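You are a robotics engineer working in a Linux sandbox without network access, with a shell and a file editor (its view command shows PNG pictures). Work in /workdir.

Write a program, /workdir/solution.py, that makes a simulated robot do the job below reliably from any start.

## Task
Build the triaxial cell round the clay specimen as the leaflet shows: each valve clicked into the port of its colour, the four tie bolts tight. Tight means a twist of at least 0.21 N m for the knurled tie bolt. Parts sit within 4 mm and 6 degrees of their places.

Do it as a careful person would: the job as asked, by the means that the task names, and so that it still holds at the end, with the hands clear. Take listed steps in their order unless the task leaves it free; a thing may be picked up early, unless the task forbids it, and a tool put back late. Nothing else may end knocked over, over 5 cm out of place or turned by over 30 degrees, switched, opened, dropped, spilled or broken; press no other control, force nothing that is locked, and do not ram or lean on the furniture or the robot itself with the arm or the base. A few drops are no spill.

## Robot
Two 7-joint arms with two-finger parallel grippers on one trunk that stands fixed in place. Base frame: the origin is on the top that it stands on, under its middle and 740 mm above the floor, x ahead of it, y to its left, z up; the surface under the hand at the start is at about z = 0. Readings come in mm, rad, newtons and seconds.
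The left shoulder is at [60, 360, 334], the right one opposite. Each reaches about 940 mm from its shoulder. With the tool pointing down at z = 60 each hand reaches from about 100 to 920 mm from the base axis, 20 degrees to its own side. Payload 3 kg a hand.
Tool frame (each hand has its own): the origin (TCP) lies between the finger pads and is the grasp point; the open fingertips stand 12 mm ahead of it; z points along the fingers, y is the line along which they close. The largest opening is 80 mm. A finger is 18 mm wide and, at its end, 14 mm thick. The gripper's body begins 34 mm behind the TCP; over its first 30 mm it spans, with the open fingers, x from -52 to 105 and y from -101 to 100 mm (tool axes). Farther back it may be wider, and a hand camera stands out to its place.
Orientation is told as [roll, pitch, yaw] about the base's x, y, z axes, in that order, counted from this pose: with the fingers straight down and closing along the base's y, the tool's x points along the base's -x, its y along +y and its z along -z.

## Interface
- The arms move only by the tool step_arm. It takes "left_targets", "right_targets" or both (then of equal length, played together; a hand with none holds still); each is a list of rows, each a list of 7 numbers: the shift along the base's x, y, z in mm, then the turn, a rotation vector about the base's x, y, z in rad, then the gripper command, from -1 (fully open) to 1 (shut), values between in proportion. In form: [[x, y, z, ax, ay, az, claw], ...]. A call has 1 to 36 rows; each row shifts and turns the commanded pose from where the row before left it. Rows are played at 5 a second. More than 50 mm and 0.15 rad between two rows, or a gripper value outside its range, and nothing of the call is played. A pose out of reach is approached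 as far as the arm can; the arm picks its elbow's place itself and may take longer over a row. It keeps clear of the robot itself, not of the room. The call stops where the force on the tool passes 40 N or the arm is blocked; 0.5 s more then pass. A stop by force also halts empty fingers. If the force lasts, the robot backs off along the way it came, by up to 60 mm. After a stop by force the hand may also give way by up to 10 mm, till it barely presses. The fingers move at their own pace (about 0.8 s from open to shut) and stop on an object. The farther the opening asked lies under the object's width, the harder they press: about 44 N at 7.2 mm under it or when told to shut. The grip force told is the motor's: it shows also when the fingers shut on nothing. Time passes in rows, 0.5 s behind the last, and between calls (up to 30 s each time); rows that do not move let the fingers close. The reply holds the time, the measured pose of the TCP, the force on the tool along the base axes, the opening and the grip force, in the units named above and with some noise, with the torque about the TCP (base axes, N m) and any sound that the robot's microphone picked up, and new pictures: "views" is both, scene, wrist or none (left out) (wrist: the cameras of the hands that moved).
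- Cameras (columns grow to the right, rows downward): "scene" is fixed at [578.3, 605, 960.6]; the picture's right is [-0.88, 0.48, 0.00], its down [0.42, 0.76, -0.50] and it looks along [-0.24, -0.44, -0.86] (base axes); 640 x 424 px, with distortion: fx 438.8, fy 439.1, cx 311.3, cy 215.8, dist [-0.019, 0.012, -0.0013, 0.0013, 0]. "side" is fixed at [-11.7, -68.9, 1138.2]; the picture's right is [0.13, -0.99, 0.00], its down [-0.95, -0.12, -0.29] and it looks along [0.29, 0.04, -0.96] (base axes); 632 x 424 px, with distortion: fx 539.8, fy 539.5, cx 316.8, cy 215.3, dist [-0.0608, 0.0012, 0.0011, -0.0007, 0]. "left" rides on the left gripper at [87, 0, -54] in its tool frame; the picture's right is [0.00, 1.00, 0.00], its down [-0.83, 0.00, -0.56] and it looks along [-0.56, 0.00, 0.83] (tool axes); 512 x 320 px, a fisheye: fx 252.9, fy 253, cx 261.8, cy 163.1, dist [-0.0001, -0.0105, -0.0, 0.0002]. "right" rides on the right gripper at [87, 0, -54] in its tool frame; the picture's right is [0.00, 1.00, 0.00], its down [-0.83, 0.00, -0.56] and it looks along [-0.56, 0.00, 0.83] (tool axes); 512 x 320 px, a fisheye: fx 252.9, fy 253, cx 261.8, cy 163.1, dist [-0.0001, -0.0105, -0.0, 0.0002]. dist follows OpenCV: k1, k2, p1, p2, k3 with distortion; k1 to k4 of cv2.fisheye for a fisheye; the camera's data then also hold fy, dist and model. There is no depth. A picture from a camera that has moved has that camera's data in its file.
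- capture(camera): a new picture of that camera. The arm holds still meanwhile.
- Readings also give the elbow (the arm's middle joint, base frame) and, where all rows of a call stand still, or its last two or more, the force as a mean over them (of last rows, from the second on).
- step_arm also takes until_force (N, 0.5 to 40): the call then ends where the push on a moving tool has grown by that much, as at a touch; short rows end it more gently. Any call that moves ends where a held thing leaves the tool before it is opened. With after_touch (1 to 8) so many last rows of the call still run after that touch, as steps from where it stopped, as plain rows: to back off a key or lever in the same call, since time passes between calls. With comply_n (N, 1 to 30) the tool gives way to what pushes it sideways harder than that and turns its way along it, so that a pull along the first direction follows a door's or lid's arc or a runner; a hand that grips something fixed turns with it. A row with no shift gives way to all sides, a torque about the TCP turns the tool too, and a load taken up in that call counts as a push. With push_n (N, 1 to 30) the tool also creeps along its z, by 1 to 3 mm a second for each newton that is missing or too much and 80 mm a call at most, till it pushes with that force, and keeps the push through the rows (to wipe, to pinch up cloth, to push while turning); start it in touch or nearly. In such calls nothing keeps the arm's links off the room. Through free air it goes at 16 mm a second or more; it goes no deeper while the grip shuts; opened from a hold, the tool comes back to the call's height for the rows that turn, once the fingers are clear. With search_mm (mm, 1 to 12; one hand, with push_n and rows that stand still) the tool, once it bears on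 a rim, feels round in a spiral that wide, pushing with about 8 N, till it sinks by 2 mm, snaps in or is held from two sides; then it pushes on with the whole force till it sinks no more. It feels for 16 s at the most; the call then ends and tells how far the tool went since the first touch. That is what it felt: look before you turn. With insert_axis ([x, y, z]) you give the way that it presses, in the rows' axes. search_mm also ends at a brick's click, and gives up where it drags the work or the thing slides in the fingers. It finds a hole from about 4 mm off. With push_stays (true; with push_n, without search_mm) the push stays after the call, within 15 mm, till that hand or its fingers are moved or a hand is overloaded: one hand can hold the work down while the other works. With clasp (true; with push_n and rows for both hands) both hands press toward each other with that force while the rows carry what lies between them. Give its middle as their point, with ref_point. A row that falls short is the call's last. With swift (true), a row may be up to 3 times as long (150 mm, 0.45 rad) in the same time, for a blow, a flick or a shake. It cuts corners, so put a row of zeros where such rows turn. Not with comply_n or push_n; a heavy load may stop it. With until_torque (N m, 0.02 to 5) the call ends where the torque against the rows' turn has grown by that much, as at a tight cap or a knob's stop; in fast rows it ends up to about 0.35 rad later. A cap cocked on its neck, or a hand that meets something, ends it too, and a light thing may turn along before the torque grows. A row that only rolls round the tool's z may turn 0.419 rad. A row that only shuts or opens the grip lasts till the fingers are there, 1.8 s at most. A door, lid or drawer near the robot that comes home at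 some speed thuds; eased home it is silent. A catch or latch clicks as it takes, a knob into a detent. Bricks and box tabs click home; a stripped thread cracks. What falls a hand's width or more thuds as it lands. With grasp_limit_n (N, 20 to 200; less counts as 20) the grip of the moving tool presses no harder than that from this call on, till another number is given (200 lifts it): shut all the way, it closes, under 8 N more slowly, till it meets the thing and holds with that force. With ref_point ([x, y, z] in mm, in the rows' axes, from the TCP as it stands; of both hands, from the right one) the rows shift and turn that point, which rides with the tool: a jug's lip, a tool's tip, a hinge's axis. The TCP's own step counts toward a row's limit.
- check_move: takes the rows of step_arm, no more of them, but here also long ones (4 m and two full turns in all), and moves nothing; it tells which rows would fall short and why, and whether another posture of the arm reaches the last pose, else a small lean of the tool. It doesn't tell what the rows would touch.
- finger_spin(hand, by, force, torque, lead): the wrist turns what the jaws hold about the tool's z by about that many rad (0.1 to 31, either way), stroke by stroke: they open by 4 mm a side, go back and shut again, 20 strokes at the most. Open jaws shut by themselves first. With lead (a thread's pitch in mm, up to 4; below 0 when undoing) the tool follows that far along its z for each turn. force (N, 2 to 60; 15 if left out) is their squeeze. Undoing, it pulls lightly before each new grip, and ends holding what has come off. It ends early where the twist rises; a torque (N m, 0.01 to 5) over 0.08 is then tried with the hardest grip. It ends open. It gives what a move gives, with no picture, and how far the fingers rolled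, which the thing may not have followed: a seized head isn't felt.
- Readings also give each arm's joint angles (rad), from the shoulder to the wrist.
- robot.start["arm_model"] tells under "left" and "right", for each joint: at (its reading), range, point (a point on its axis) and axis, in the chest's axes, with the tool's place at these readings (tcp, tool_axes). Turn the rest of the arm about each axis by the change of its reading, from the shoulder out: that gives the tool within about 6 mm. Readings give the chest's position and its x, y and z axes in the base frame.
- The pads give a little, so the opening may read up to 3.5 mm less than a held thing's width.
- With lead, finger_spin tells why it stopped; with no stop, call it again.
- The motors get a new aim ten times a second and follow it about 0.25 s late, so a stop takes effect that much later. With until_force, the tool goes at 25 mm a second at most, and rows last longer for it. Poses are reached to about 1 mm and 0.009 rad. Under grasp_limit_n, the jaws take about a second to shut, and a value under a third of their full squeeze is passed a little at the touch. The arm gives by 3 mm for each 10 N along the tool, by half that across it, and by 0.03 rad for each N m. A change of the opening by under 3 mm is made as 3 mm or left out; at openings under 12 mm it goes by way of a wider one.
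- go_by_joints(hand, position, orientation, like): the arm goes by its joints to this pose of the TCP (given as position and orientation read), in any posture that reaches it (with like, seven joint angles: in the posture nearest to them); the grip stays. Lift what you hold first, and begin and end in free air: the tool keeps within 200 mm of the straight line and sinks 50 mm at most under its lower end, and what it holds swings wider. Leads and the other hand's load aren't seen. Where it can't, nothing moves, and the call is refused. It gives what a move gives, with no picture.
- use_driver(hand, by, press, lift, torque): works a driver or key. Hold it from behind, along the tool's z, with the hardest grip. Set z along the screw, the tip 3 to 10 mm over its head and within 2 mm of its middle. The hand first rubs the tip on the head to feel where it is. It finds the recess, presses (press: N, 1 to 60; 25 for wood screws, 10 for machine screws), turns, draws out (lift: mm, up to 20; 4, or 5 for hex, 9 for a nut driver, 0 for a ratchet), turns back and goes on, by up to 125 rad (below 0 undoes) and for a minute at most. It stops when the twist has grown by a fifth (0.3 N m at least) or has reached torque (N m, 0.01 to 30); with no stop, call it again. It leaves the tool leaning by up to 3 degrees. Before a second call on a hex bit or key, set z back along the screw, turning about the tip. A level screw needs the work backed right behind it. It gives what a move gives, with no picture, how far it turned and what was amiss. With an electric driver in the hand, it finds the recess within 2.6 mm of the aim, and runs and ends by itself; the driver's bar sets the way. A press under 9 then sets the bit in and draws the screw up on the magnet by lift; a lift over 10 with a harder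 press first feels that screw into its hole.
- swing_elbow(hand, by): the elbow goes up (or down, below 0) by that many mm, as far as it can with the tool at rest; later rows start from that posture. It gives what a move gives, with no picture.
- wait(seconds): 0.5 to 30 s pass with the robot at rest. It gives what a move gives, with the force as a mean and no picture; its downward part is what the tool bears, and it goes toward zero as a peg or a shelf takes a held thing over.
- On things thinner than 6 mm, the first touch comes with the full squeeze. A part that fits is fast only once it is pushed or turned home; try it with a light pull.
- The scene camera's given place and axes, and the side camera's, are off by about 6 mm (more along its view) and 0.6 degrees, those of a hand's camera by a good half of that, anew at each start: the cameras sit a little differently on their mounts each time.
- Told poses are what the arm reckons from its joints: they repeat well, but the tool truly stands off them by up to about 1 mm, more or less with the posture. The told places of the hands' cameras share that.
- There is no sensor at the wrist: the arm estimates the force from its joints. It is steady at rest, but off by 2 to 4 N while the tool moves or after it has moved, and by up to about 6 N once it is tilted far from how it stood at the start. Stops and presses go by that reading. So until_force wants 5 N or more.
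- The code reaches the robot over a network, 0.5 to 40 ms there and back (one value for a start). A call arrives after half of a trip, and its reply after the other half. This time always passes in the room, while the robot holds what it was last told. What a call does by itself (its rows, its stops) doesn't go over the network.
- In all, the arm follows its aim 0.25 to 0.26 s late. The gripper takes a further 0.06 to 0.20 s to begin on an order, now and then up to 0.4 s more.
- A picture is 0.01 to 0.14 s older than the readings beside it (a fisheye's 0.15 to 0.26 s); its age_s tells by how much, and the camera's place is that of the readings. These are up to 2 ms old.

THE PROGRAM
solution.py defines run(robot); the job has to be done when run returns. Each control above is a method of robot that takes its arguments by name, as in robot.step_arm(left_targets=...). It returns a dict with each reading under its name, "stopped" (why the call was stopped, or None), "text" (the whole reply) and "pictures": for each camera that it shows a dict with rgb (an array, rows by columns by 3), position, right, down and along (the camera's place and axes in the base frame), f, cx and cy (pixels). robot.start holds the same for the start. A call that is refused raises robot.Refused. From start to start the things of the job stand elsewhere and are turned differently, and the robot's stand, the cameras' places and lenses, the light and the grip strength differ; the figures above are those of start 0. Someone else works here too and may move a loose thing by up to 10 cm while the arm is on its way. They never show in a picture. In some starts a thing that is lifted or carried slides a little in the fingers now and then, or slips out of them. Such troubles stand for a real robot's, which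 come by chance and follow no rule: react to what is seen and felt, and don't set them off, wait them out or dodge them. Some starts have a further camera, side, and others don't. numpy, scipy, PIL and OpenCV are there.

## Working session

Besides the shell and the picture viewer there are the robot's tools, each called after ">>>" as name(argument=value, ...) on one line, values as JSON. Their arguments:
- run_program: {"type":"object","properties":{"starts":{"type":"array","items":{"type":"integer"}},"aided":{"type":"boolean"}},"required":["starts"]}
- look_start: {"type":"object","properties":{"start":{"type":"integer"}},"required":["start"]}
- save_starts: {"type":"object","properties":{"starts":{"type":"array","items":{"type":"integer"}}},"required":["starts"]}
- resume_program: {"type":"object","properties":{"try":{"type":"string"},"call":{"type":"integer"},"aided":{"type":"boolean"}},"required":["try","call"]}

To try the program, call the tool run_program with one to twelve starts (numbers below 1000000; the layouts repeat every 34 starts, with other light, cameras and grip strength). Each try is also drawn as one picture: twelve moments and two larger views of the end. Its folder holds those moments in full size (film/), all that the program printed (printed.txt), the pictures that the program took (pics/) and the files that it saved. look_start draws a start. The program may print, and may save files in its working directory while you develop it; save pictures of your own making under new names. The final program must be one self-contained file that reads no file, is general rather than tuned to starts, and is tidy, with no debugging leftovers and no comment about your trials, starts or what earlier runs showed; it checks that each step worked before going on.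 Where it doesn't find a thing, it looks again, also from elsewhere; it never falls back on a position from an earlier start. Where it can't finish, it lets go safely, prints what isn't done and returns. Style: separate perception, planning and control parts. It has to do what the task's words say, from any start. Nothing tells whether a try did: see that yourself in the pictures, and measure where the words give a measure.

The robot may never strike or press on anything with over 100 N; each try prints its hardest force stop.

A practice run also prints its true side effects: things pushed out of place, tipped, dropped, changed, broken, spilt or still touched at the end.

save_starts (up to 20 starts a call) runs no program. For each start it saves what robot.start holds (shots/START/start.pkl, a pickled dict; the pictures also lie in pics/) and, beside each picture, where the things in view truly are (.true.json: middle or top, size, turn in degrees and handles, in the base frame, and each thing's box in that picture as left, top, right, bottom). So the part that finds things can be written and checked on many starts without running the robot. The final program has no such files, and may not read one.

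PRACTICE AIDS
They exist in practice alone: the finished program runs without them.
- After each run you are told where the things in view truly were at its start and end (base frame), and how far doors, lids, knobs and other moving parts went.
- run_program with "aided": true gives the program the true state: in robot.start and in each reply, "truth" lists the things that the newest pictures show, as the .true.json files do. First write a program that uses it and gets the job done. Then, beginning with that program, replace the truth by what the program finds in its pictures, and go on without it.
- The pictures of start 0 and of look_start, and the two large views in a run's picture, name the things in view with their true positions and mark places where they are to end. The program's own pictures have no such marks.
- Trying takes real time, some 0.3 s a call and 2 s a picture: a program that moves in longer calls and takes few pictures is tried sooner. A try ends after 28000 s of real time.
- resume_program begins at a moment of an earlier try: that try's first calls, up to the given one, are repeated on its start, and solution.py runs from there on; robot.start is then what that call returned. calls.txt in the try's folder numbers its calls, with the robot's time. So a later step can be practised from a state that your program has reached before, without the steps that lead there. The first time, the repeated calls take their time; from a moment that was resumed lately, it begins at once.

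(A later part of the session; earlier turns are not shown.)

```bash
cd /workdir; cat src/h_ctrl.py src/d4_stock.py
```

```text
# ============================================================================
# Control
# ============================================================================

class Trouble(Exception):
    """A step did not go as planned; it can be tried again."""


class Arm:
    """One arm with its gripper and camera."""

    OPEN = 80.0

    def __init__(self, rig, hand):
        self.rig, self.robot, self.hand = rig, rig.robot, hand
        self.chain = Chain(rig.robot.start, hand)
        self.eye = Eye()
        if hand in rig.robot.start["pictures"]:
            self.eye.note(self.pose, rig.robot.start["pictures"][hand])
        self.asked_opening = self.OPEN
        self.load = self.held = self.grip = None
        self.way_out = None
        self.shunned = []

    def reading(self, name):
        return np.array(self.rig.reply[f"{self.hand}_{name}"], float)

    @property
    def q(self):
        return self.reading("joint angles")

    @property
    def pose(self):
        return Pose(self.reading("position"), Rotation.from_euler("xyz", self.reading("orientation")).as_matrix() @ TOOL_DOWN)

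    @property
    def opening(self):
        return float(self.reading("width"))

    @property
    def force(self):
        return self.reading("wrist_force")

    @property
    def holds(self):
        return self.load is not None and self.asked_opening == 0 and self.opening > 0.45 * self.grip.width

    def carried(self, opening=None, load=True):
        """Spheres round all that rides with the tool."""
        parts = [self.chain.hand, finger_spheres(self.opening if opening is None else opening)]
        if load and self.load:
            parts.append(load_spheres(self.load, self.held))
        return np.vstack(parts)

    def spheres(self, q=None, load=True):
        """Spheres round the whole arm, as it stands or in posture q."""
        carried = self.carried(load=load)
        centres = self.chain.spheres(self.q if q is None else q, carried)
        return np.c_[centres, vec(self.chain.links[:, 3], carried[:, 3])]

    def call(self, control, **arguments):
        try:
            self.rig.reply = getattr(self.robot, control)(**arguments)
        except self.robot.Refused as refusal:
            raise Trouble(f"{control} was refused: {refusal}") from None
        self.rig.sounds += [line for line in self.rig.reply["text"].splitlines() if line.startswith("heard")]
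        return self.rig.reply

    def play(self, twists, **options):
        """Plays rows; returns why they were stopped, or None."""
        rows = [[*map(float, twist), 1 - 2 * self.asked_opening / self.OPEN] for twist in twists]
        for first in range(0, len(rows), 36):
            reply = self.call("step_arm", **{f"{self.hand}_targets": rows[first:first + 36]}, **options)
            if reply["stopped"]:
                return reply["stopped"]
        return None

    def shift(self, twist, speed, **options):
        count = int(np.ceil(max(norm(twist[:3]) / (speed / 5), norm(twist[3:]) / 0.1, 1)))
        return self.play([twist / count] * count, **options)

    def glide(self, pose, speed=100.0, **options):
        """A straight move that is meant to meet nothing.  After a push, the first try falls short."""
        for _ in range(2):
            stopped = self.shift(self.pose.twist_to(pose), speed, **options)
            if stopped:
                raise Trouble(f"the {self.hand} hand was stopped: {stopped}")
            if norm(self.pose.p - pose.p) < 5:
                return
        raise Trouble(f"the {self.hand} hand does not get there")

    def way_to(self, pose, along=0.0):
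        """The shift that a point that far up the load, or else the TCP, has to make to get to a tool pose."""
        point = self.held(along * EZ) if self.load else np.zeros(3)
        return pose(point) - self.pose(point)

    def settle(self, pose, within=0.7, along=0.0):
        """Trims the tool's pose, which a single move reaches to about 1 mm."""
        for _ in range(3):
            way = self.way_to(pose, along)
            if norm(self.pose.twist_to(pose)[3:]) > 0.011:
                self.glide(pose, 40)
            elif norm(way) > within:
                self.glide(self.pose.shifted(way), 40)

    def feel(self, by, force=6.0, speed=10.0):
        """Moves until the tool is pushed back with that force; tells whether it was."""
        return self.shift(vec(by, 0, 0, 0), speed, until_force=force) is not None

    def set_opening(self, opening, force=None):
        self.asked_opening = float(np.clip(opening, 0, self.OPEN))
        self.play([np.zeros(6)], **({} if force is None else {"grasp_limit_n": force}))

    def starts_thread(self, angle):
        """Presses a screw down and gives it a first turn; tells by a light pull whether it is fast now."""
        start = self.pose
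        self.shift(vec(2 * start.axis, 0, 0, 0), 10)
        self.roll(angle, 0.3)
        self.shift(vec(-5 * start.axis, 0, 0, 0), 10)
        return self.pose.p[2] < start.p[2] + 1.3

    def roll(self, angle, step=0.4, **options):
        """Turns about the tool's own axis, clockwise as seen from the wrist."""
        count = int(np.ceil(abs(angle) / step))
        return self.play([vec(0, 0, 0, self.pose.axis * angle / count)] * count, **options)

    def rolled_since(self, pose):
        """How far the upright tool has turned clockwise from that pose."""
        return (pose.yaw - self.pose.yaw + 0.3) % (2 * np.pi) - 0.3

    def wind(self, angle, step):
        """Turns what the jaws hold, unless it resists; returns how far it went and whether it did resist."""
        start = self.pose
        stopped = self.roll(angle, step, until_torque=0.3)
        if stopped and "torque" not in stopped:
            raise Trouble(f"the {self.hand} hand was stopped in a turn: {stopped}")
        return self.rolled_since(start), stopped is not None

    def rest(self, seconds=0.5):
        self.call("wait", seconds=seconds)

    def go_to_posture(self, q, halvings=5):
        """A straight joint move.  One that is refused is made in halves, a short one by rows."""
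        pose = self.chain.pose(q)
        try:
            reply = self.call("go_by_joints", hand=self.hand, position=pose.p.tolist(),
                              orientation=Rotation.from_matrix(pose.R @ TOOL_DOWN).as_euler("xyz").tolist(),
                              like=self.chain.to_ask_for(q).tolist())
        except Trouble:
            if np.abs(q - self.q).max() < 0.12:
                return self.glide(pose)
            if not halvings:
                raise
            self.go_to_posture((self.q + q) / 2, halvings - 1)
            return self.go_to_posture(q, halvings - 1)
        if reply["stopped"]:
            raise Trouble(f"the {self.hand} arm was stopped on its way: {reply['stopped']}")

    def distance_from(self, q):
        """How far any part of the arm is from where it would be in posture q."""
        here, there = self.chain.spheres(np.array([self.q, q]), self.chain.hand)
        return norm(here - there).max()


class Rig:
    """Both arms, and what is known of the things around them."""

    def __init__(self, robot):
        self.robot, self.reply = robot, robot.start
        self.arms = {hand: Arm(self, hand) for hand in ("left", "right")}
        self.things = {}
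        self.sounds = []
        self.rng = np.random.default_rng(0)

    def other(self, arm):
        return self.arms["right" if arm.hand == "left" else "left"]

    def room(self, arm, without=(), other_q=None):
        other = self.other(arm)
        spheres = other.spheres(other_q, other.load not in without)
        return Room(arm.chain, other.chain, spheres, solids_of(self.things, without), arm.shunned)

    def look(self, arm):
        """A picture from an arm's camera, taken at rest."""
        arm.rest()
        picture = self.robot.capture(camera=arm.hand)["pictures"][arm.hand]
        arm.eye.note(arm.pose, picture)
        links = arm.spheres()[np.flatnonzero(arm.chain.link_of < 4)]
        view = View(picture, arm.eye, arm.opening, np.vstack([links, self.other(arm).spheres(load=False)]))
        return view.behind(MAST + [s for a in self.arms.values() for s in robot_solids(a.chain)])

    def travel(self, arm, goal, roughly=3.0):
        """Takes an arm to a posture through free air."""
        for tries in range(1, 5):
            if arm.distance_from(goal) < roughly * tries:
                return
            path = Router(self.room(arm), arm.q, goal, arm.carried(), arm.load is not None, self.rng).route()
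            if path is None:
                raise Trouble(f"no way for the {arm.hand} arm")
            for leg in [leg for a, b in zip([arm.q] + path, path) for leg in legs(arm.chain, a, b)]:
                arm.go_to_posture(leg)
                if arm.distance_from(leg) > 30:
                    break
            else:
                return
        raise Trouble(f"the {arm.hand} arm does not take the planned posture")


# Larger things come first, so that what they cover is not taken for a smaller one.
STOCK = ["leaflet", "base", "plate", "tray", "bolt rack", "valve stand", "ring", "stone 1", "stone 2", "specimen",
         *BOLTS, *VALVES, "chamber", "anvil", "cap"]
FLAT_THINGS = ["base", "plate", "tray", "valve stand", "bolt rack"]
TABLE_MIDDLE, TABLE_REACH = vec(330, 0, 0), (390, 700)


def nearest_rest(name, pose):
    """The way of resting that is most like that pose."""
    return min(look_of(name).rests[::-1], key=lambda rest: abs(rest.pose.axis[2] - pose.axis[2]))


def resting_as(name, pose):
    """The way of resting that is most like that pose, at its height."""
    rest = nearest_rest(name, pose)
    return rest._replace(pose=Pose(vec(rest.pose.p[:2], pose.p[2]), rest.pose.R))


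def hiding_places(name, things, centre, reach):
    """Trials for a part that may have fallen over, and may lie on top of a flat thing or lean on it."""
    look = look_of(name)
    trials = [(rest, centre, reach) for rest in (*look.rests, *look.leanings)]
    loose = [rest for rest in look.rests if rest.pose.axis[2] < 0.8 or rest.pose.p[2] == 0]
    for flat in FLAT_THINGS:
        if flat in things and flat != name and norm((things[flat].p - centre)[:2]) < np.max(reach) + 120:
            top = SHAPES[flat][0].at(things[flat])
            extent = np.abs(top.pose.R) @ top.half
            trials += [(rest._replace(pose=rest.pose.shifted((top.pose.p + extent) * EZ)), top.pose.p, extent[:2])
                       for rest in loose]
    return trials


def find(views, name, things, trials, ruled_out=()):
    """Searches the pictures for a part by trials (rest, centre, reach); returns its pose or None."""
    look = look_of(name)
    taken = [*ruled_out, *(pose.p for other, pose in things.items() if other != name and look_of(other) is look)]
    best, most = None, look.least
    for rest, middle, extent in trials:
        leans = any(rest is leaning for leaning in look.leanings)
        for score, pose in search(views, rest, middle, extent, count=4):
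            if score + 1 > 2 * most and all(norm(pose.p - p) > 15 for p in taken):
                fit = measure(views, name, pose, ASKEW if leans else ON_TABLE, reach=6 if leans else 4)
                merit = (score + fit.quality * min(fit.seen / 40, 1)) / 2 - rest.handicap
                if merit > most:
                    best, most = fit.pose, merit
    return best and measure_around(views, name, best).pose


def confirmed(views, name, guesses):
    """The pose near one of the guesses that close pictures from several sides bear out best, or None."""
    look = look_of(name)
    best, most = None, look.least - 0.05
    for guess, (spread, handicap) in itertools.product(guesses, ((ON_TABLE, 0.0), (ASKEW, 0.05))):
        fit = measure(views, name, guess, spread, reach=6)
        marked = not look.hallmark or clue_values(views, look.hallmark, fit.pose.p[None], fit.pose.R[None])[0] > 0.6
        if marked and fit.quality - handicap > most:
            best, most = fit.pose, fit.quality - handicap
    return right_way_up(views, name, best) if best and name in STUBBY and abs(best.axis[2]) > 0.8 else best


def piston_in_rack(views, rack):
    """The piston's pose if the pictures show it standing in a hole of the rack, else None."""
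    fits = [measure(views, "piston", LOOKS["piston"].rests[0].pose.shifted(hole)) for hole in rack(RACK_HOLES)]
    best = max(fits, key=lambda fit: fit.quality * min(fit.seen / 30, 1))
    return best.pose if best.quality > 0.5 and best.seen > 20 else None


def right_way_up(views, name, pose):
    """Tells by the hole in one face of a short part whether it stands upright or on its head; returns that pose."""
    (radius, on_top), size = STUBBY[name], TURNED[name][0][2]
    top = pose(size / 2 * EZ) + size / 2 * EZ
    shows = clue_values(views, edge_clue([(radius, 0)], spacing=3), top[None], np.eye(3)[None])[0] > 0.4
    return Pose(top - size * EZ) if shows == on_top else Pose(top, turn(EY * np.pi))


def settled(name, pose):
    """The rest on the table that a part comes to when it is let go at that pose."""
    rest = nearest_rest(name, pose).pose
    middle = SHAPES[kind_of(name)][0].pose.p
    yaw = bearing(pose.axis) if abs(rest.axis[2]) < 0.8 else pose.yaw - rest.yaw
    turned = Pose.flat([0, 0, 0], yaw) * rest
    return turned.shifted((pose(middle) - turned(middle)) * [1, 1, 0])


def take_stock(views):
    """The poses of all things that the pictures of the table show."""
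    things = {}
    for name in STOCK:
        pose = find(views, name, things, [(look_of(name).rests[0], TABLE_MIDDLE, TABLE_REACH)])
        if pose:
            things[name] = pose
            views = [view.behind(solids_of({name: pose})) for view in views]
    bolts = [things[name].p for name in BOLTS if name in things]
    if "bolt rack" in things and bolts:
        holes = things["bolt rack"](RACK_HOLES)
        things["piston"] = LOOKS["piston"].rests[0].pose.shifted(holes[cdist(holes, bolts).min(1).argmax()])
    return things
```

```bash
cd /workdir; cat src/d3_find.py src/d2_looks.py src/c_parts.py
```

```text
# ============================================================================
# Perception: searching and measuring
# ============================================================================

def clue_values(views, clue, p, R):
    """How well a clue holds, from 0 to 1, for a part at positions p and rotations R."""
    name, points = clue[:2]
    places = points @ np.swapaxes(R, -1, -2) + p[:, None]
    middles = places.mean(1)
    worth = np.array([v.sees(middles) / norm(middles - v.camera.p) ** 7 for v in views])
    worth = worth / (worth.max(0) + 1e-40) if len(views) > 1 else np.ones((1, len(p)))
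    total, weight = np.zeros(places.shape[:2]), np.full(places.shape[:2], 1e-3)
    for view, share in zip(views, worth):
        use = np.flatnonzero(share > 0.12)
        pixels = view.pixels(places[use])
        if name == "edge":
            dx, dy = np.moveaxis(unit(view.pixels(places[use] + clue[2] @ np.swapaxes(R[use], -1, -2)) - pixels), -1, 0)
            value = dot(view.sample(view.layer("grain"), pixels), np.stack([dy * dy - dx * dx, -2 * dx * dy], -1))
        else:
            value = view.sample(view.layer(name.split()[-1]), pixels)
            value = 1 - value if name.startswith("not") else value
        seen = view.sees(places[use], pixels) * share[use, None]
        total[use] += value * seen
        weight[use] += seen
    counted = weight > 0.01
    return (total / weight).sum(1) / np.maximum(counted.sum(1), 0.6 * len(points))


def best_of(scores, count):
    """The indices of the best scores, with no leaning among those that are much alike."""
    return np.argsort(np.random.default_rng(0).uniform(0, 0.01, len(scores)) - scores)[:count]


def search(views, rest, centre, reach, count=3):
    """The likeliest poses of a part that rests so within reach (x, y) of centre, with their scores."""
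    step = np.clip(1.7 * min(v.mm_per_pixel(centre) for v in views), 1.5, 3.0)
    p = grid(*(np.arange(c - r, c + r, step) for c, r in zip(centre, np.broadcast_to(reach, 2))), 0)
    R = np.broadcast_to(rest.pose.R, (len(p), 3, 3))
    if rest.swing:
        paint, points = rest.clues[0][:2]
        anchor = rest.pose(points[0] if paint != "edge" else points[len(points) // 4])
        paint = "edgy" if paint == "edge" else paint
        spots = p[clue_values(views, (paint, anchor[None] * EZ), p, np.broadcast_to(np.eye(3), R.shape)) > 0.4]
        spots = spots[::len(spots) // 12000 + 1]
        size = max(norm(rest.pose(clue[1]) - anchor).max() for clue in rest.clues)
        yaws = turn(np.outer(np.arange(-rest.swing, rest.swing, np.clip(1.5 * step / size, 0.04, 0.15)), EZ))
        p = (spots[:, None] + yaws @ (rest.pose.p - anchor * vec(1, 1, 0))).reshape(-1, 3)
        R = np.tile(yaws @ rest.pose.R, (len(spots), 1, 1))
    else:
        p = p + rest.pose.p
    score = np.zeros(len(p))
    for clue, keep in zip(rest.clues, [20000, 8000] + [4000] * len(rest.clues)):
        for first in range(0, len(p), 20000):
            part = slice(first, first + 20000)
            score[part] += clue_values(views, clue, p[part], R[part]) / len(rest.clues)
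        best = best_of(score, keep)
        p, R, score = p[best], R[best], score[best]
    found, best = [], np.argsort(-score)
    p, R, score = p[best], R[best], score[best]
    while len(p) and len(found) < count:
        found.append((score[0], Pose(p[0], R[0])))
        apart = norm(p - p[0]) > 12
        p, R, score = p[apart], R[apart], score[apart]
    return found


Matches = namedtuple("Matches", "view points normals pixels strength")
Measure = namedtuple("Measure", "pose quality seen")


def match_edges(view, name, pose, reach):
    """The picture's edges that lie within reach pixels of the part's visible edges."""
    eye = pose.inverse()(view.camera.p)
    points, tangents = look_of(name).edges(eye, 3 * view.mm_per_pixel(pose.p))
    places = pose(points)
    pixels = view.pixels(places)
    along = view.pixels(pose(points + tangents)) - pixels
    normals = unit(along)[:, ::-1] * [1, -1]
    shown = view.sees(places, pixels + 2 * normals) & view.sees(places, pixels - 2 * normals)
    for solid in opaque(name):
        shown &= solid.first_hit(eye, points - eye, -0.5) > 1
    points, pixels, normals, along = points[shown], pixels[shown], normals[shown], unit(along[shown])
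    offsets = np.arange(-reach - 1, reach + 1.1, 0.5)
    lines = pixels[:, None] + offsets[:, None] * normals[:, None]
    profile = sum(view.sample(view.layer("contrast"), lines + k * along[:, None]) for k in (-1, 0, 1)) / 3
    slope = norm(profile[:, 2:] - profile[:, :-2])
    before, at, after = slope[:, :-2], slope[:, 1:-1], slope[:, 2:]
    peaks = ((at >= before) & (at > after)) * np.sqrt(at) * np.exp(-(offsets[2:-2] / reach) ** 2)
    row, best = np.arange(len(points)), peaks.argmax(1)
    before, at, after = before[row, best], at[row, best], after[row, best]
    shift = offsets[2:-2][best] + np.clip(0.25 * (after - before) / (2 * at - before - after + 1e-9), -0.25, 0.25)
    strength = ramp(at, 0.008, 0.04) * (peaks[row, best] > 0)
    return Matches(view, points, normals, pixels + shift[:, None] * normals, strength)


def misfit(matches, pose, camera=None):
    return dot(matches.view.pixels(pose(matches.points), camera) - matches.pixels, matches.normals)


def solve(residuals, strength, start, spread, scale):
    """Robust least squares for unknowns that are thought to lie within spread of nought."""
    x, free = start.copy(), np.flatnonzero(spread)
    for _ in range(4):
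        r = residuals(x)
        J = np.stack([(residuals(x + 1e-4 * np.eye(len(x))[k]) - r) / 1e-4 for k in free], -1)
        weight = strength / (1 + (r / scale) ** 2) ** 2
        prior = 1 / spread[free] ** 2
        x[free] -= np.linalg.solve(J.T @ (J * weight[:, None]) + np.diag(prior), J.T @ (weight * r) + prior * x[free])
    return x


ON_TABLE, ASKEW = vec(20, 20, 0, 0, 0, 0.3), vec(20, 20, 8, 0.08, 0.08, 0.3)


def measure(views, name, guess, spread=ON_TABLE, frame=None, reach=4.0):
    """Fits a part's edges to the pictures.

    spread tells how far it may have shifted along and turned about the axes of frame.
    The quality is the share of its visible edges that the pictures bear out.
    """
    frame = frame or Pose(guess.p)
    held = frame.inverse() * guess

    def posed(x):
        return frame * Pose(x[:3], turn(x[3:])) * held

    x = np.zeros(6)
    for window in [w for w in (9.0, 6.0, 4.0, 3.0, 2.0, 1.5) if w <= reach]:
        found = [match_edges(v, name, posed(x), window) for v in views]
        strength = np.concatenate([m.strength for m in found])
        if len(strength) < 8:
            return Measure(guess, 0.0, len(strength))
        x = solve(lambda x: np.concatenate([misfit(m, posed(x)) for m in found]), strength, x, spread, window / 2)
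    off = np.concatenate([misfit(m, posed(x)) for m in found])
    return Measure(posed(x), np.mean(strength * ramp(np.abs(off), 1.4, 0.7)), len(off))


def measure_around(views, name, guess):
    """Measures a part that rests on the table, from several starts round the guess if need be."""
    best = measure(views, name, guess, reach=6)
    for shift in np.vstack([circle(4, 0, 6), circle(8, 0, 8)]):
        if best.quality > 0.65:
            break
        fit = measure(views, name, guess.shifted(shift), reach=6)
        if fit.quality > best.quality + 0.08:
            best = fit
    return best


def mishaps(name, held):
    """How a part may have slid or swung in the fingers: poses to start from, and the spread round them."""
    if kind_of(name) in ("stone", *STUBBY):
        return [held.shifted(-by * held.axis) for by in (2, 4, 6, 9, 12)], vec(0.4, 0.3, 2, 0.003, 0.01, 0.003)
    moves = itertools.product((0, -4, 4), (0, 4, 8, 12, -4), (0, -0.15, 0.15))
    return [Pose([x, 0, z], turn(EY * swing)) * held for x, z, swing in moves], vec(3, 0.3, 4, 0.003, 0.1, 0.003)


def measure_held(view, name, held):
    """A part's pose in the hand that took the picture."""
    tool, (starts, spread) = view.tool, mishaps(name, held)
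    spread[5] += 0.1 * (name == "plate")
    # How a long rod hangs does not show well, and is left to be felt.
    if kind_of(name) in ("bolt", "piston") and held.axis[2] < -0.9:
        starts, spread = [], vec(0.15, 0.3, 0.15, 0.003, 0, 0.003)
    fits = [measure([view], name, tool * held, np.minimum(spread, [1, 1, 0.15, 1, 1, 1]), tool)]
    if fits[0].quality < 0.85 or norm(fits[0].pose.p - tool(held.p)) > 2.5:
        fits += [measure([view], name, tool * start, spread, tool, 6) for start in starts]

    def merit(fit):
        slide = tool.twist_to(fit.pose * held.inverse()) * vec(0.003, 0.003, 0.002, 0.05, 0.05, 0.05)
        benefit = 0.3 * max(fit.quality - 0.55, 0) if fit is fits[0] else 0.0
        return fit.quality * min(fit.seen / max(fits[0].seen, 1), 1) - norm(slide) + benefit

    best = max(fits, key=merit)
    seen = tool.inverse() * best.pose
    # From so near, a slight shift toward the camera is more likely an error in the camera's own place.
    if kind_of(name) in (*FACE_TO_FACE, "anvil") and abs(seen.p[0] - held.p[0]) < 2.2:
        seen = seen.shifted((held.p[0] - seen.p[0]) * EX)
    return best._replace(pose=seen)


def calibrate(views, base):
    """Corrects a hand camera's mount by pictures of the base from several sides."""
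    eye = views[0].eye
    spread = vec(4, 4, 4, 0.006, 0.006, 0.006, 20, 20, 0.3)
    x = vec(Pose().twist_to(eye.correction), 0, 0, 0)

    def posed(x):
        return Pose().nudged(x[:6]), base.nudged(vec(x[6:8], 0, 0, 0, x[8]))

    def residuals(x):
        correction, pose = posed(x)
        return np.concatenate([misfit(m, pose, m.view.told * correction) for m in found])

    own = []
    for view in views:
        rough = search([view], LOOKS["base"].rests[0], base(PORTS[0]), 15, count=1)
        own.append(measure([view], "base", rough[0][1] if rough else base, vec(9, 9, 5, 0.01, 0.01, 0.05)))
    found = [match_edges(v, "base", m.pose, 1.5) for v, m in zip(views, own) if m.quality > 0.5]
    if len(found) < 3:
        return None
    strength = np.concatenate([m.strength for m in found])
    for scale in (30, 5, 1.5, 0.7):
        x = solve(residuals, strength, x, spread, scale)
    (eye.correction, pose), eye.calibrated = posed(x), True
    return Measure(pose, np.mean(strength * ramp(np.abs(residuals(x)), 1.4, 0.7)), len(strength))


# ============================================================================
# Perception: what the parts look like
# ============================================================================

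def outline(x, y, z):
    corners = [vec(x[i], y[j], z) for i, j in ((0, 0), (1, 0), (1, 1), (0, 1))]
    return list(zip(corners, corners[1:] + corners[:1]))


def box_edges(solid):
    (x, y, z) = np.array([solid.pose.p - solid.half, solid.pose.p + solid.half]).T
    return outline(x, y, z[0]) + outline(x, y, z[1])


def grid(x, y, z):
    return np.array(list(itertools.product(*map(np.atleast_1d, (x, y, z)))), float)


def trace(rims, lines, spacing):
    """Points along level circles (radius, centre) and straight lines, with their directions."""
    points, tangents = [np.zeros((0, 3))], [np.zeros((0, 3))]
    for radius, centre in rims:
        spokes = circle(1, 0, int(np.clip(2 * np.pi * radius / spacing, 10, 120)))
        points.append(radius * spokes + (centre if np.ndim(centre) else centre * EZ))
        tangents.append(np.cross(EZ, spokes))
    for a, b in lines:
        a, b = vec(a), vec(b)
        count = int(np.clip(norm(b - a) / spacing, 3, 50))
        points.append(np.linspace(a, b, count + 2)[1:-1])
        tangents.append(np.tile(unit(b - a), (count, 1)))
    return np.vstack(points), np.vstack(tangents)


# A way for a part to lie, turned by up to swing either way, and the clues that give it away.
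# A clue is (paint, points) that have that paint, ("not " + paint, points), or
# ("edge", points, directions).  The search goes through them in their order.
# A rest with a handicap is easily mistaken, and has to fit that much better.
Rest = namedtuple("Rest", "pose swing clues handicap", defaults=[0.0])


class Look:
    """A part's edges, for measuring its pose, and its rests, the usual one first, for searching.

    Leanings are rests with one end propped up on something else.  The hallmark is a clue that
    has to hold in a close look.
    """

    def __init__(self, rests, rims=(), walls=(), lines=(), least=0.55, leanings=(), hallmark=None):
        self.rests, self.rims, self.walls, self.lines = rests, list(rims), walls, list(lines)
        self.least, self.leanings, self.hallmark = least, leanings, hallmark

    def edges(self, eye, spacing):
        """Edge points and directions as seen from a point in the part's frame."""
        lines = list(self.lines)
        for radius, bottom, top in self.walls:
            if norm(eye[:2]) > 1.5 * radius:
                for side in (1, -1):
                    foot = radius * heading(bearing(eye) + side * np.arccos(radius / norm(eye[:2])))
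                    lines.append((foot + bottom * EZ, foot + top * EZ))
        return trace(self.rims, lines, spacing)


def edge_clue(rims=(), lines=(), spacing=8):
    return ("edge", *trace(rims, lines, spacing))


def upright(clues, height=0.0, swing=0.0):
    return Rest(Pose(height * EZ), swing, clues)


def on_its_side(kind, clues=(), slope=0.0, handicap=0.0):
    sections = TURNED[kind]
    radius, _, top = sections[-1]
    sides = [(vec(0, s * r, a), vec(0, s * r, b)) for r, a, b in sections for s in (1, -1)]
    edges = edge_clue(lines=sides + [(vec(0, -radius, top), vec(0, radius, top))], spacing=max(top / 12, 4))
    height = max(r * np.cos(slope) - z * np.sin(slope) for r, *ends in sections for z in ends)
    pose = Pose([-top / 2 * np.cos(slope), 0, height], turn(EY * (np.pi / 2 - slope)))
    return Rest(pose, np.pi, [*clues, edges], handicap)


def on_its_head(kind, clues=()):
    radius, bottom, top = TURNED[kind][-1]
    return Rest(Pose(top * EZ, turn(EY * np.pi)), 0.0, [*clues, edge_clue([(radius, bottom)], spacing=4)])


def painted(paint, radius, bottom, top):
    """Clues to a section of a round part that lies on its side."""
    along = np.linspace(bottom, top, 5)[[2, 1, 3]]
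    return [(paint, grid(0, (0, -0.6 * radius, 0.6 * radius), along)),
            ("not " + paint, np.vstack([grid(0, (-radius - 7, radius + 7), along[1:]), grid(0, (-6, 6), top + 7)]))]


def valve_look(colour):
    head, beside = painted(colour, *TURNED["valve"][-1])
    body = ("yellow", grid(0, (-4, 4), (16, 22, 28)))
    lying = on_its_side("valve", [head, body, (beside[0], np.vstack([beside[1], grid(0, 0, (2, 6))]))], np.radians(5))
    upended = on_its_head("valve", [(colour, circle(8.5, 36, 8)), ("yellow", circle(6, 13, 6)), (beside[0], circle(22, 40, 8))])
    leanings = [on_its_side("valve", lying.clues[:-1], slope, 0.05) for slope in (-0.35, -0.7, 0.55)]
    return Look([lying, upended], [(8, 47), (9.8, 45), (9.8, 32), (8, 11.8), (2.5, 0)],
                [(4, 3, 12), (8, 12, 32), (9.8, 32, 45)], leanings=leanings)


def block_look(kind, holes, patches):
    edges = box_edges(SHAPES[kind][0])
    return Look([upright([("wood", patches), edge_clue(lines=edges[4:], spacing=15)], swing=np.pi / 2)], holes, lines=edges)


def leaflet_look():
    sides = [LEAFLET_FACE([a, b]) for a, b in outline((0, 297), (-210, 210), 0)]
    margin = LEAFLET_FACE(np.vstack([grid(8, (0, -100, 100), 0), grid((12, 90), (-203, 203), 0)]))
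    beside = np.vstack([grid(-14, (0, -100, 100, -200, 200), 0), LEAFLET_FACE(grid((12, 60), (-230, 230), 0))])
    clues = [("paper", margin), ("not paper", beside), edge_clue(lines=sides[3:], spacing=25),
             edge_clue(lines=sides[::2], spacing=20)]
    return Look([upright(clues, swing=0.6)], lines=sides, least=0.45)


def base_look():
    deck = box_edges(SHAPES["base"][0])
    discs = [(13.7, p + 0.6 * EZ) for p in PORTS]
    holes = [(4.1, p + DECK * EZ) for p in BOLT_HOLES]
    clues = [(colour, p + circle(10, 0, 6)) for colour, p in zip(COLOURS, PORTS)]
    clues += [edge_clue(discs + holes), edge_clue(lines=deck[4:], spacing=15)]
    return Look([upright(clues, swing=np.pi)], discs + holes + [(4.2, p + 0.5 * EZ) for p in PORTS], lines=deck)


def plate_look():
    face = box_edges(SHAPES["plate"][0])[4:]
    holes = [(4.6, p + PLATE_FACE * EZ) for p in BOLT_HOLES]
    clues = [("blue", circle(38, PLATE_FACE, 8)), ("not blue", circle(8, 40, 4)),
             edge_clue(lines=face, spacing=12), edge_clue(holes + [(16, 46)])]
    return Look([upright(clues, swing=np.pi)], holes + [(16, 46), (7.1, 46), (16, PLATE_FACE)], [(16, PLATE_FACE, 46)], face)


def make_looks():
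    ring = [("red", circle(43, 3, 16)), ("not red", circle(31, 3, 8)), edge_clue([(46.5, 3), (39.5, 3)])]
    stone = [("cream", circle(12, 6, 6)), ("not cream", circle(28, 6, 8)), edge_clue([(19, 6.4)], spacing=5)]
    specimen = [("brown", circle(12, 70, 6)), ("brown", circle(12, 8, 6)), edge_clue([(19, 76)], spacing=5)]
    cap = [edge_clue([(19, 21)], spacing=6), edge_clue([(8.85, 21)], spacing=4), ("grey", circle(13, 21, 6))]
    chamber = [edge_clue([(46, z)], spacing=12) for z in (115.7, 25, 140)]
    bands = [("cream", grid(-44, (0, -14, 14), (30, 110))), ("grey", grid(-44, (-14, 14), (12, 48, 92, 128))),
             edge_clue(lines=[(vec(-44.5, -18, z), vec(-44.5, 18, z)) for z in (25, 35.5, 105.7, 115.7)])]
    bolt, knob = [("yellow", circle(8, 185, 6)), edge_clue([(14, 191)], spacing=4)], painted("yellow", 13, 174, 191)
    streaks = [edge_clue(lines=[(vec(0, y, 0), vec(0, y, 115)) for y in ys], spacing=s) for ys, s in (((0,), 12), ((-3, 3), 5))]
    steel = ("steel", grid(0, (-3, 3), (10, 34, 57, 81, 105)))
    piston = [*streaks, steel, ("not edgy", grid(0, (-3, 0, 3), (-7, -11, 122, 126)))]
    anvil = [("dark", circle(7, 16, 6)), ("not dark", circle(28, 11, 8))]
    return {
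        "base": base_look(),
        "plate": plate_look(),
        "leaflet": leaflet_look(),
        "tray": block_look("tray", [], grid((0, -10, 115, -115), (40, -40), 8)),
        "valve stand": block_look("valve stand", [(4.8, p) for p in grid((-57, -19, 19, 57), 0, 22)],
                                  grid((0, -78, 78), (13, -13), 22)),
        "bolt rack": block_look("bolt rack", [], grid((0, -115, 115, 60, -60), (20, -20), 50)),
        **{f"valve {colour}": valve_look(colour) for colour in COLOURS},
        "ring": Look([upright(ring, 17), upright(ring)], [(46.5, 4.7), (39.9, 4.7)]),
        "stone": Look([upright(stone, 17), upright(stone)], [(19, 6.4), (19, 0)]),
        "specimen": Look([upright(specimen), on_its_side("specimen", painted("brown", 19, 0, 76))],
                         [(19, 76), (19, 0)], [(19, 0, 76)]),
        "cap": Look([upright(cap), on_its_head("cap", cap[2:]), on_its_side("cap")],
                    [(19, 21), (8.85, 21), (19, 0)], [(19, 0, 21)]),
        "chamber": Look([upright(chamber), on_its_side("chamber", bands, handicap=0.18)],
                        [(46, z) for z in (0, 25, 35.5, 105.7, 115.7, 140)], [(46, 0, 140)], least=0.4),
        "bolt": Look([upright(bolt, 6), on_its_side("bolt", knob, 0.06)],
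                     [(13.55, 191), (13.55, 177), (7.9, 168)], [(13.55, 177, 191), (3.9, 0, 167)],
                     leanings=[on_its_side("bolt", knob, slope, 0.04) for slope in (-0.1, -0.26, -0.42, -0.6, 0.2, 0.35)]),
        "piston": Look([upright([edge_clue([(5.5, 114.5)], spacing=2)], 6), on_its_side("piston", piston)],
                       [(4.5, 115), (6, 113.5)], [(6, 3, 113)],
                       leanings=[on_its_side("piston", piston, slope, 0.06) for slope in (0.25, 0.5, 0.75)], hallmark=steel),
        "anvil": Look([upright(anvil + [edge_clue([(12.5, 20)], spacing=4)]), on_its_head("anvil", anvil),
                       on_its_side("anvil", painted("dark", 13, 0, 22))],
                      [(13, 0), (13, 19.5), (10.5, 22)], [(13, 0, 19.5)]),
    }


LOOKS = make_looks()


def look_of(name):
    return LOOKS.get(name) or LOOKS.get(kind_of(name))


# ============================================================================
# The parts.  Each has its origin in the middle of its underside and z upward.
# ============================================================================

COLOURS = ("red", "blue", "green", "yellow")
VALVES = [f"valve {colour}" for colour in COLOURS]
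BOLTS = [f"bolt {number}" for number in (1, 2, 3, 4)]
DECK = 22.0
SPIGOT_TOP = 33.0
PEDESTAL_TOP = 44.0
PORTS = np.array([[x, -92.0, DECK] for x in (-57, -19, 19, 57)])
BOLT_HOLES = np.array([[x, y, 0.0] for x, y in ((-44, -44), (44, 44), (44, -44), (-44, 44))])
PLATE_FACE = 18.0
RACK_HOLES = np.array([[x, 0.0, 0.0] for x in (-100, -50, 0, 50, 100)])
LEAFLET_FACE = Pose(R=turn(-EY * 0.96))

# Round parts as (radius, bottom, top) sections.
TURNED = {
    "valve": [(4, 0, 12), (8, 12, 32), (10, 32, 47)],
    "ring": [(46.5, 0, 5)],
    "stone": [(19, 0, 6.4)],
    "specimen": [(19, 0, 76)],
    "cap": [(19, 0, 21)],
    "chamber": [(46, 0, 140)],
    "bolt": [(4, 0, 167), (14, 167, 191)],
    "piston": [(6, 0, 115)],
    "anvil": [(13, 0, 22)],
}
FACE_TO_FACE = ("stone", "specimen", "cap")
# The short ones, with the radius of the hole in one of their faces, and whether that is the upper face.
STUBBY = {"cap": (8.85, True), "anvil": (7.0, False)}
SHAPES = {kind: [Solid.cylinder(*s) for s in sections] for kind, sections in TURNED.items()}
SHAPES.update({
    "base": [Solid.block((-75, 75), (-112, 64), (0, DECK)), Solid.cylinder(39, 0, SPIGOT_TOP),
             Solid.cylinder(19, 0, PEDESTAL_TOP)],
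    "plate": [Solid.block((-57, 57), (-57, 57), (0, PLATE_FACE)), Solid.cylinder(16, 0, 46)],
    "tray": [Solid.block((-125, 125), (-50, 50), (0, 8))],
    "valve stand": [Solid.block((-90, 90), (-22, 22), (0, 22))],
    "bolt rack": [Solid.block((-125, 125), (-30, 30), (0, 50))],
    "unseen": [Solid.block((150, 900), (-800, 800), (0, 270))],
    "leaflet": [Solid.block((0, 310), (-212, 212), (-250, 0)).at(LEAFLET_FACE)],
})


def kind_of(name):
    """'valve red' is a valve and 'stone 2' a stone."""
    return name if name in SHAPES else name.split()[0]


def opaque(name):
    """The solids of a part that hide what is behind them."""
    return [] if name in ("ring", "chamber") else SHAPES[kind_of(name)]


def solids_of(things, without=()):
    return [s.at(pose) for name, pose in things.items() if name not in without for s in SHAPES[kind_of(name)]]
```

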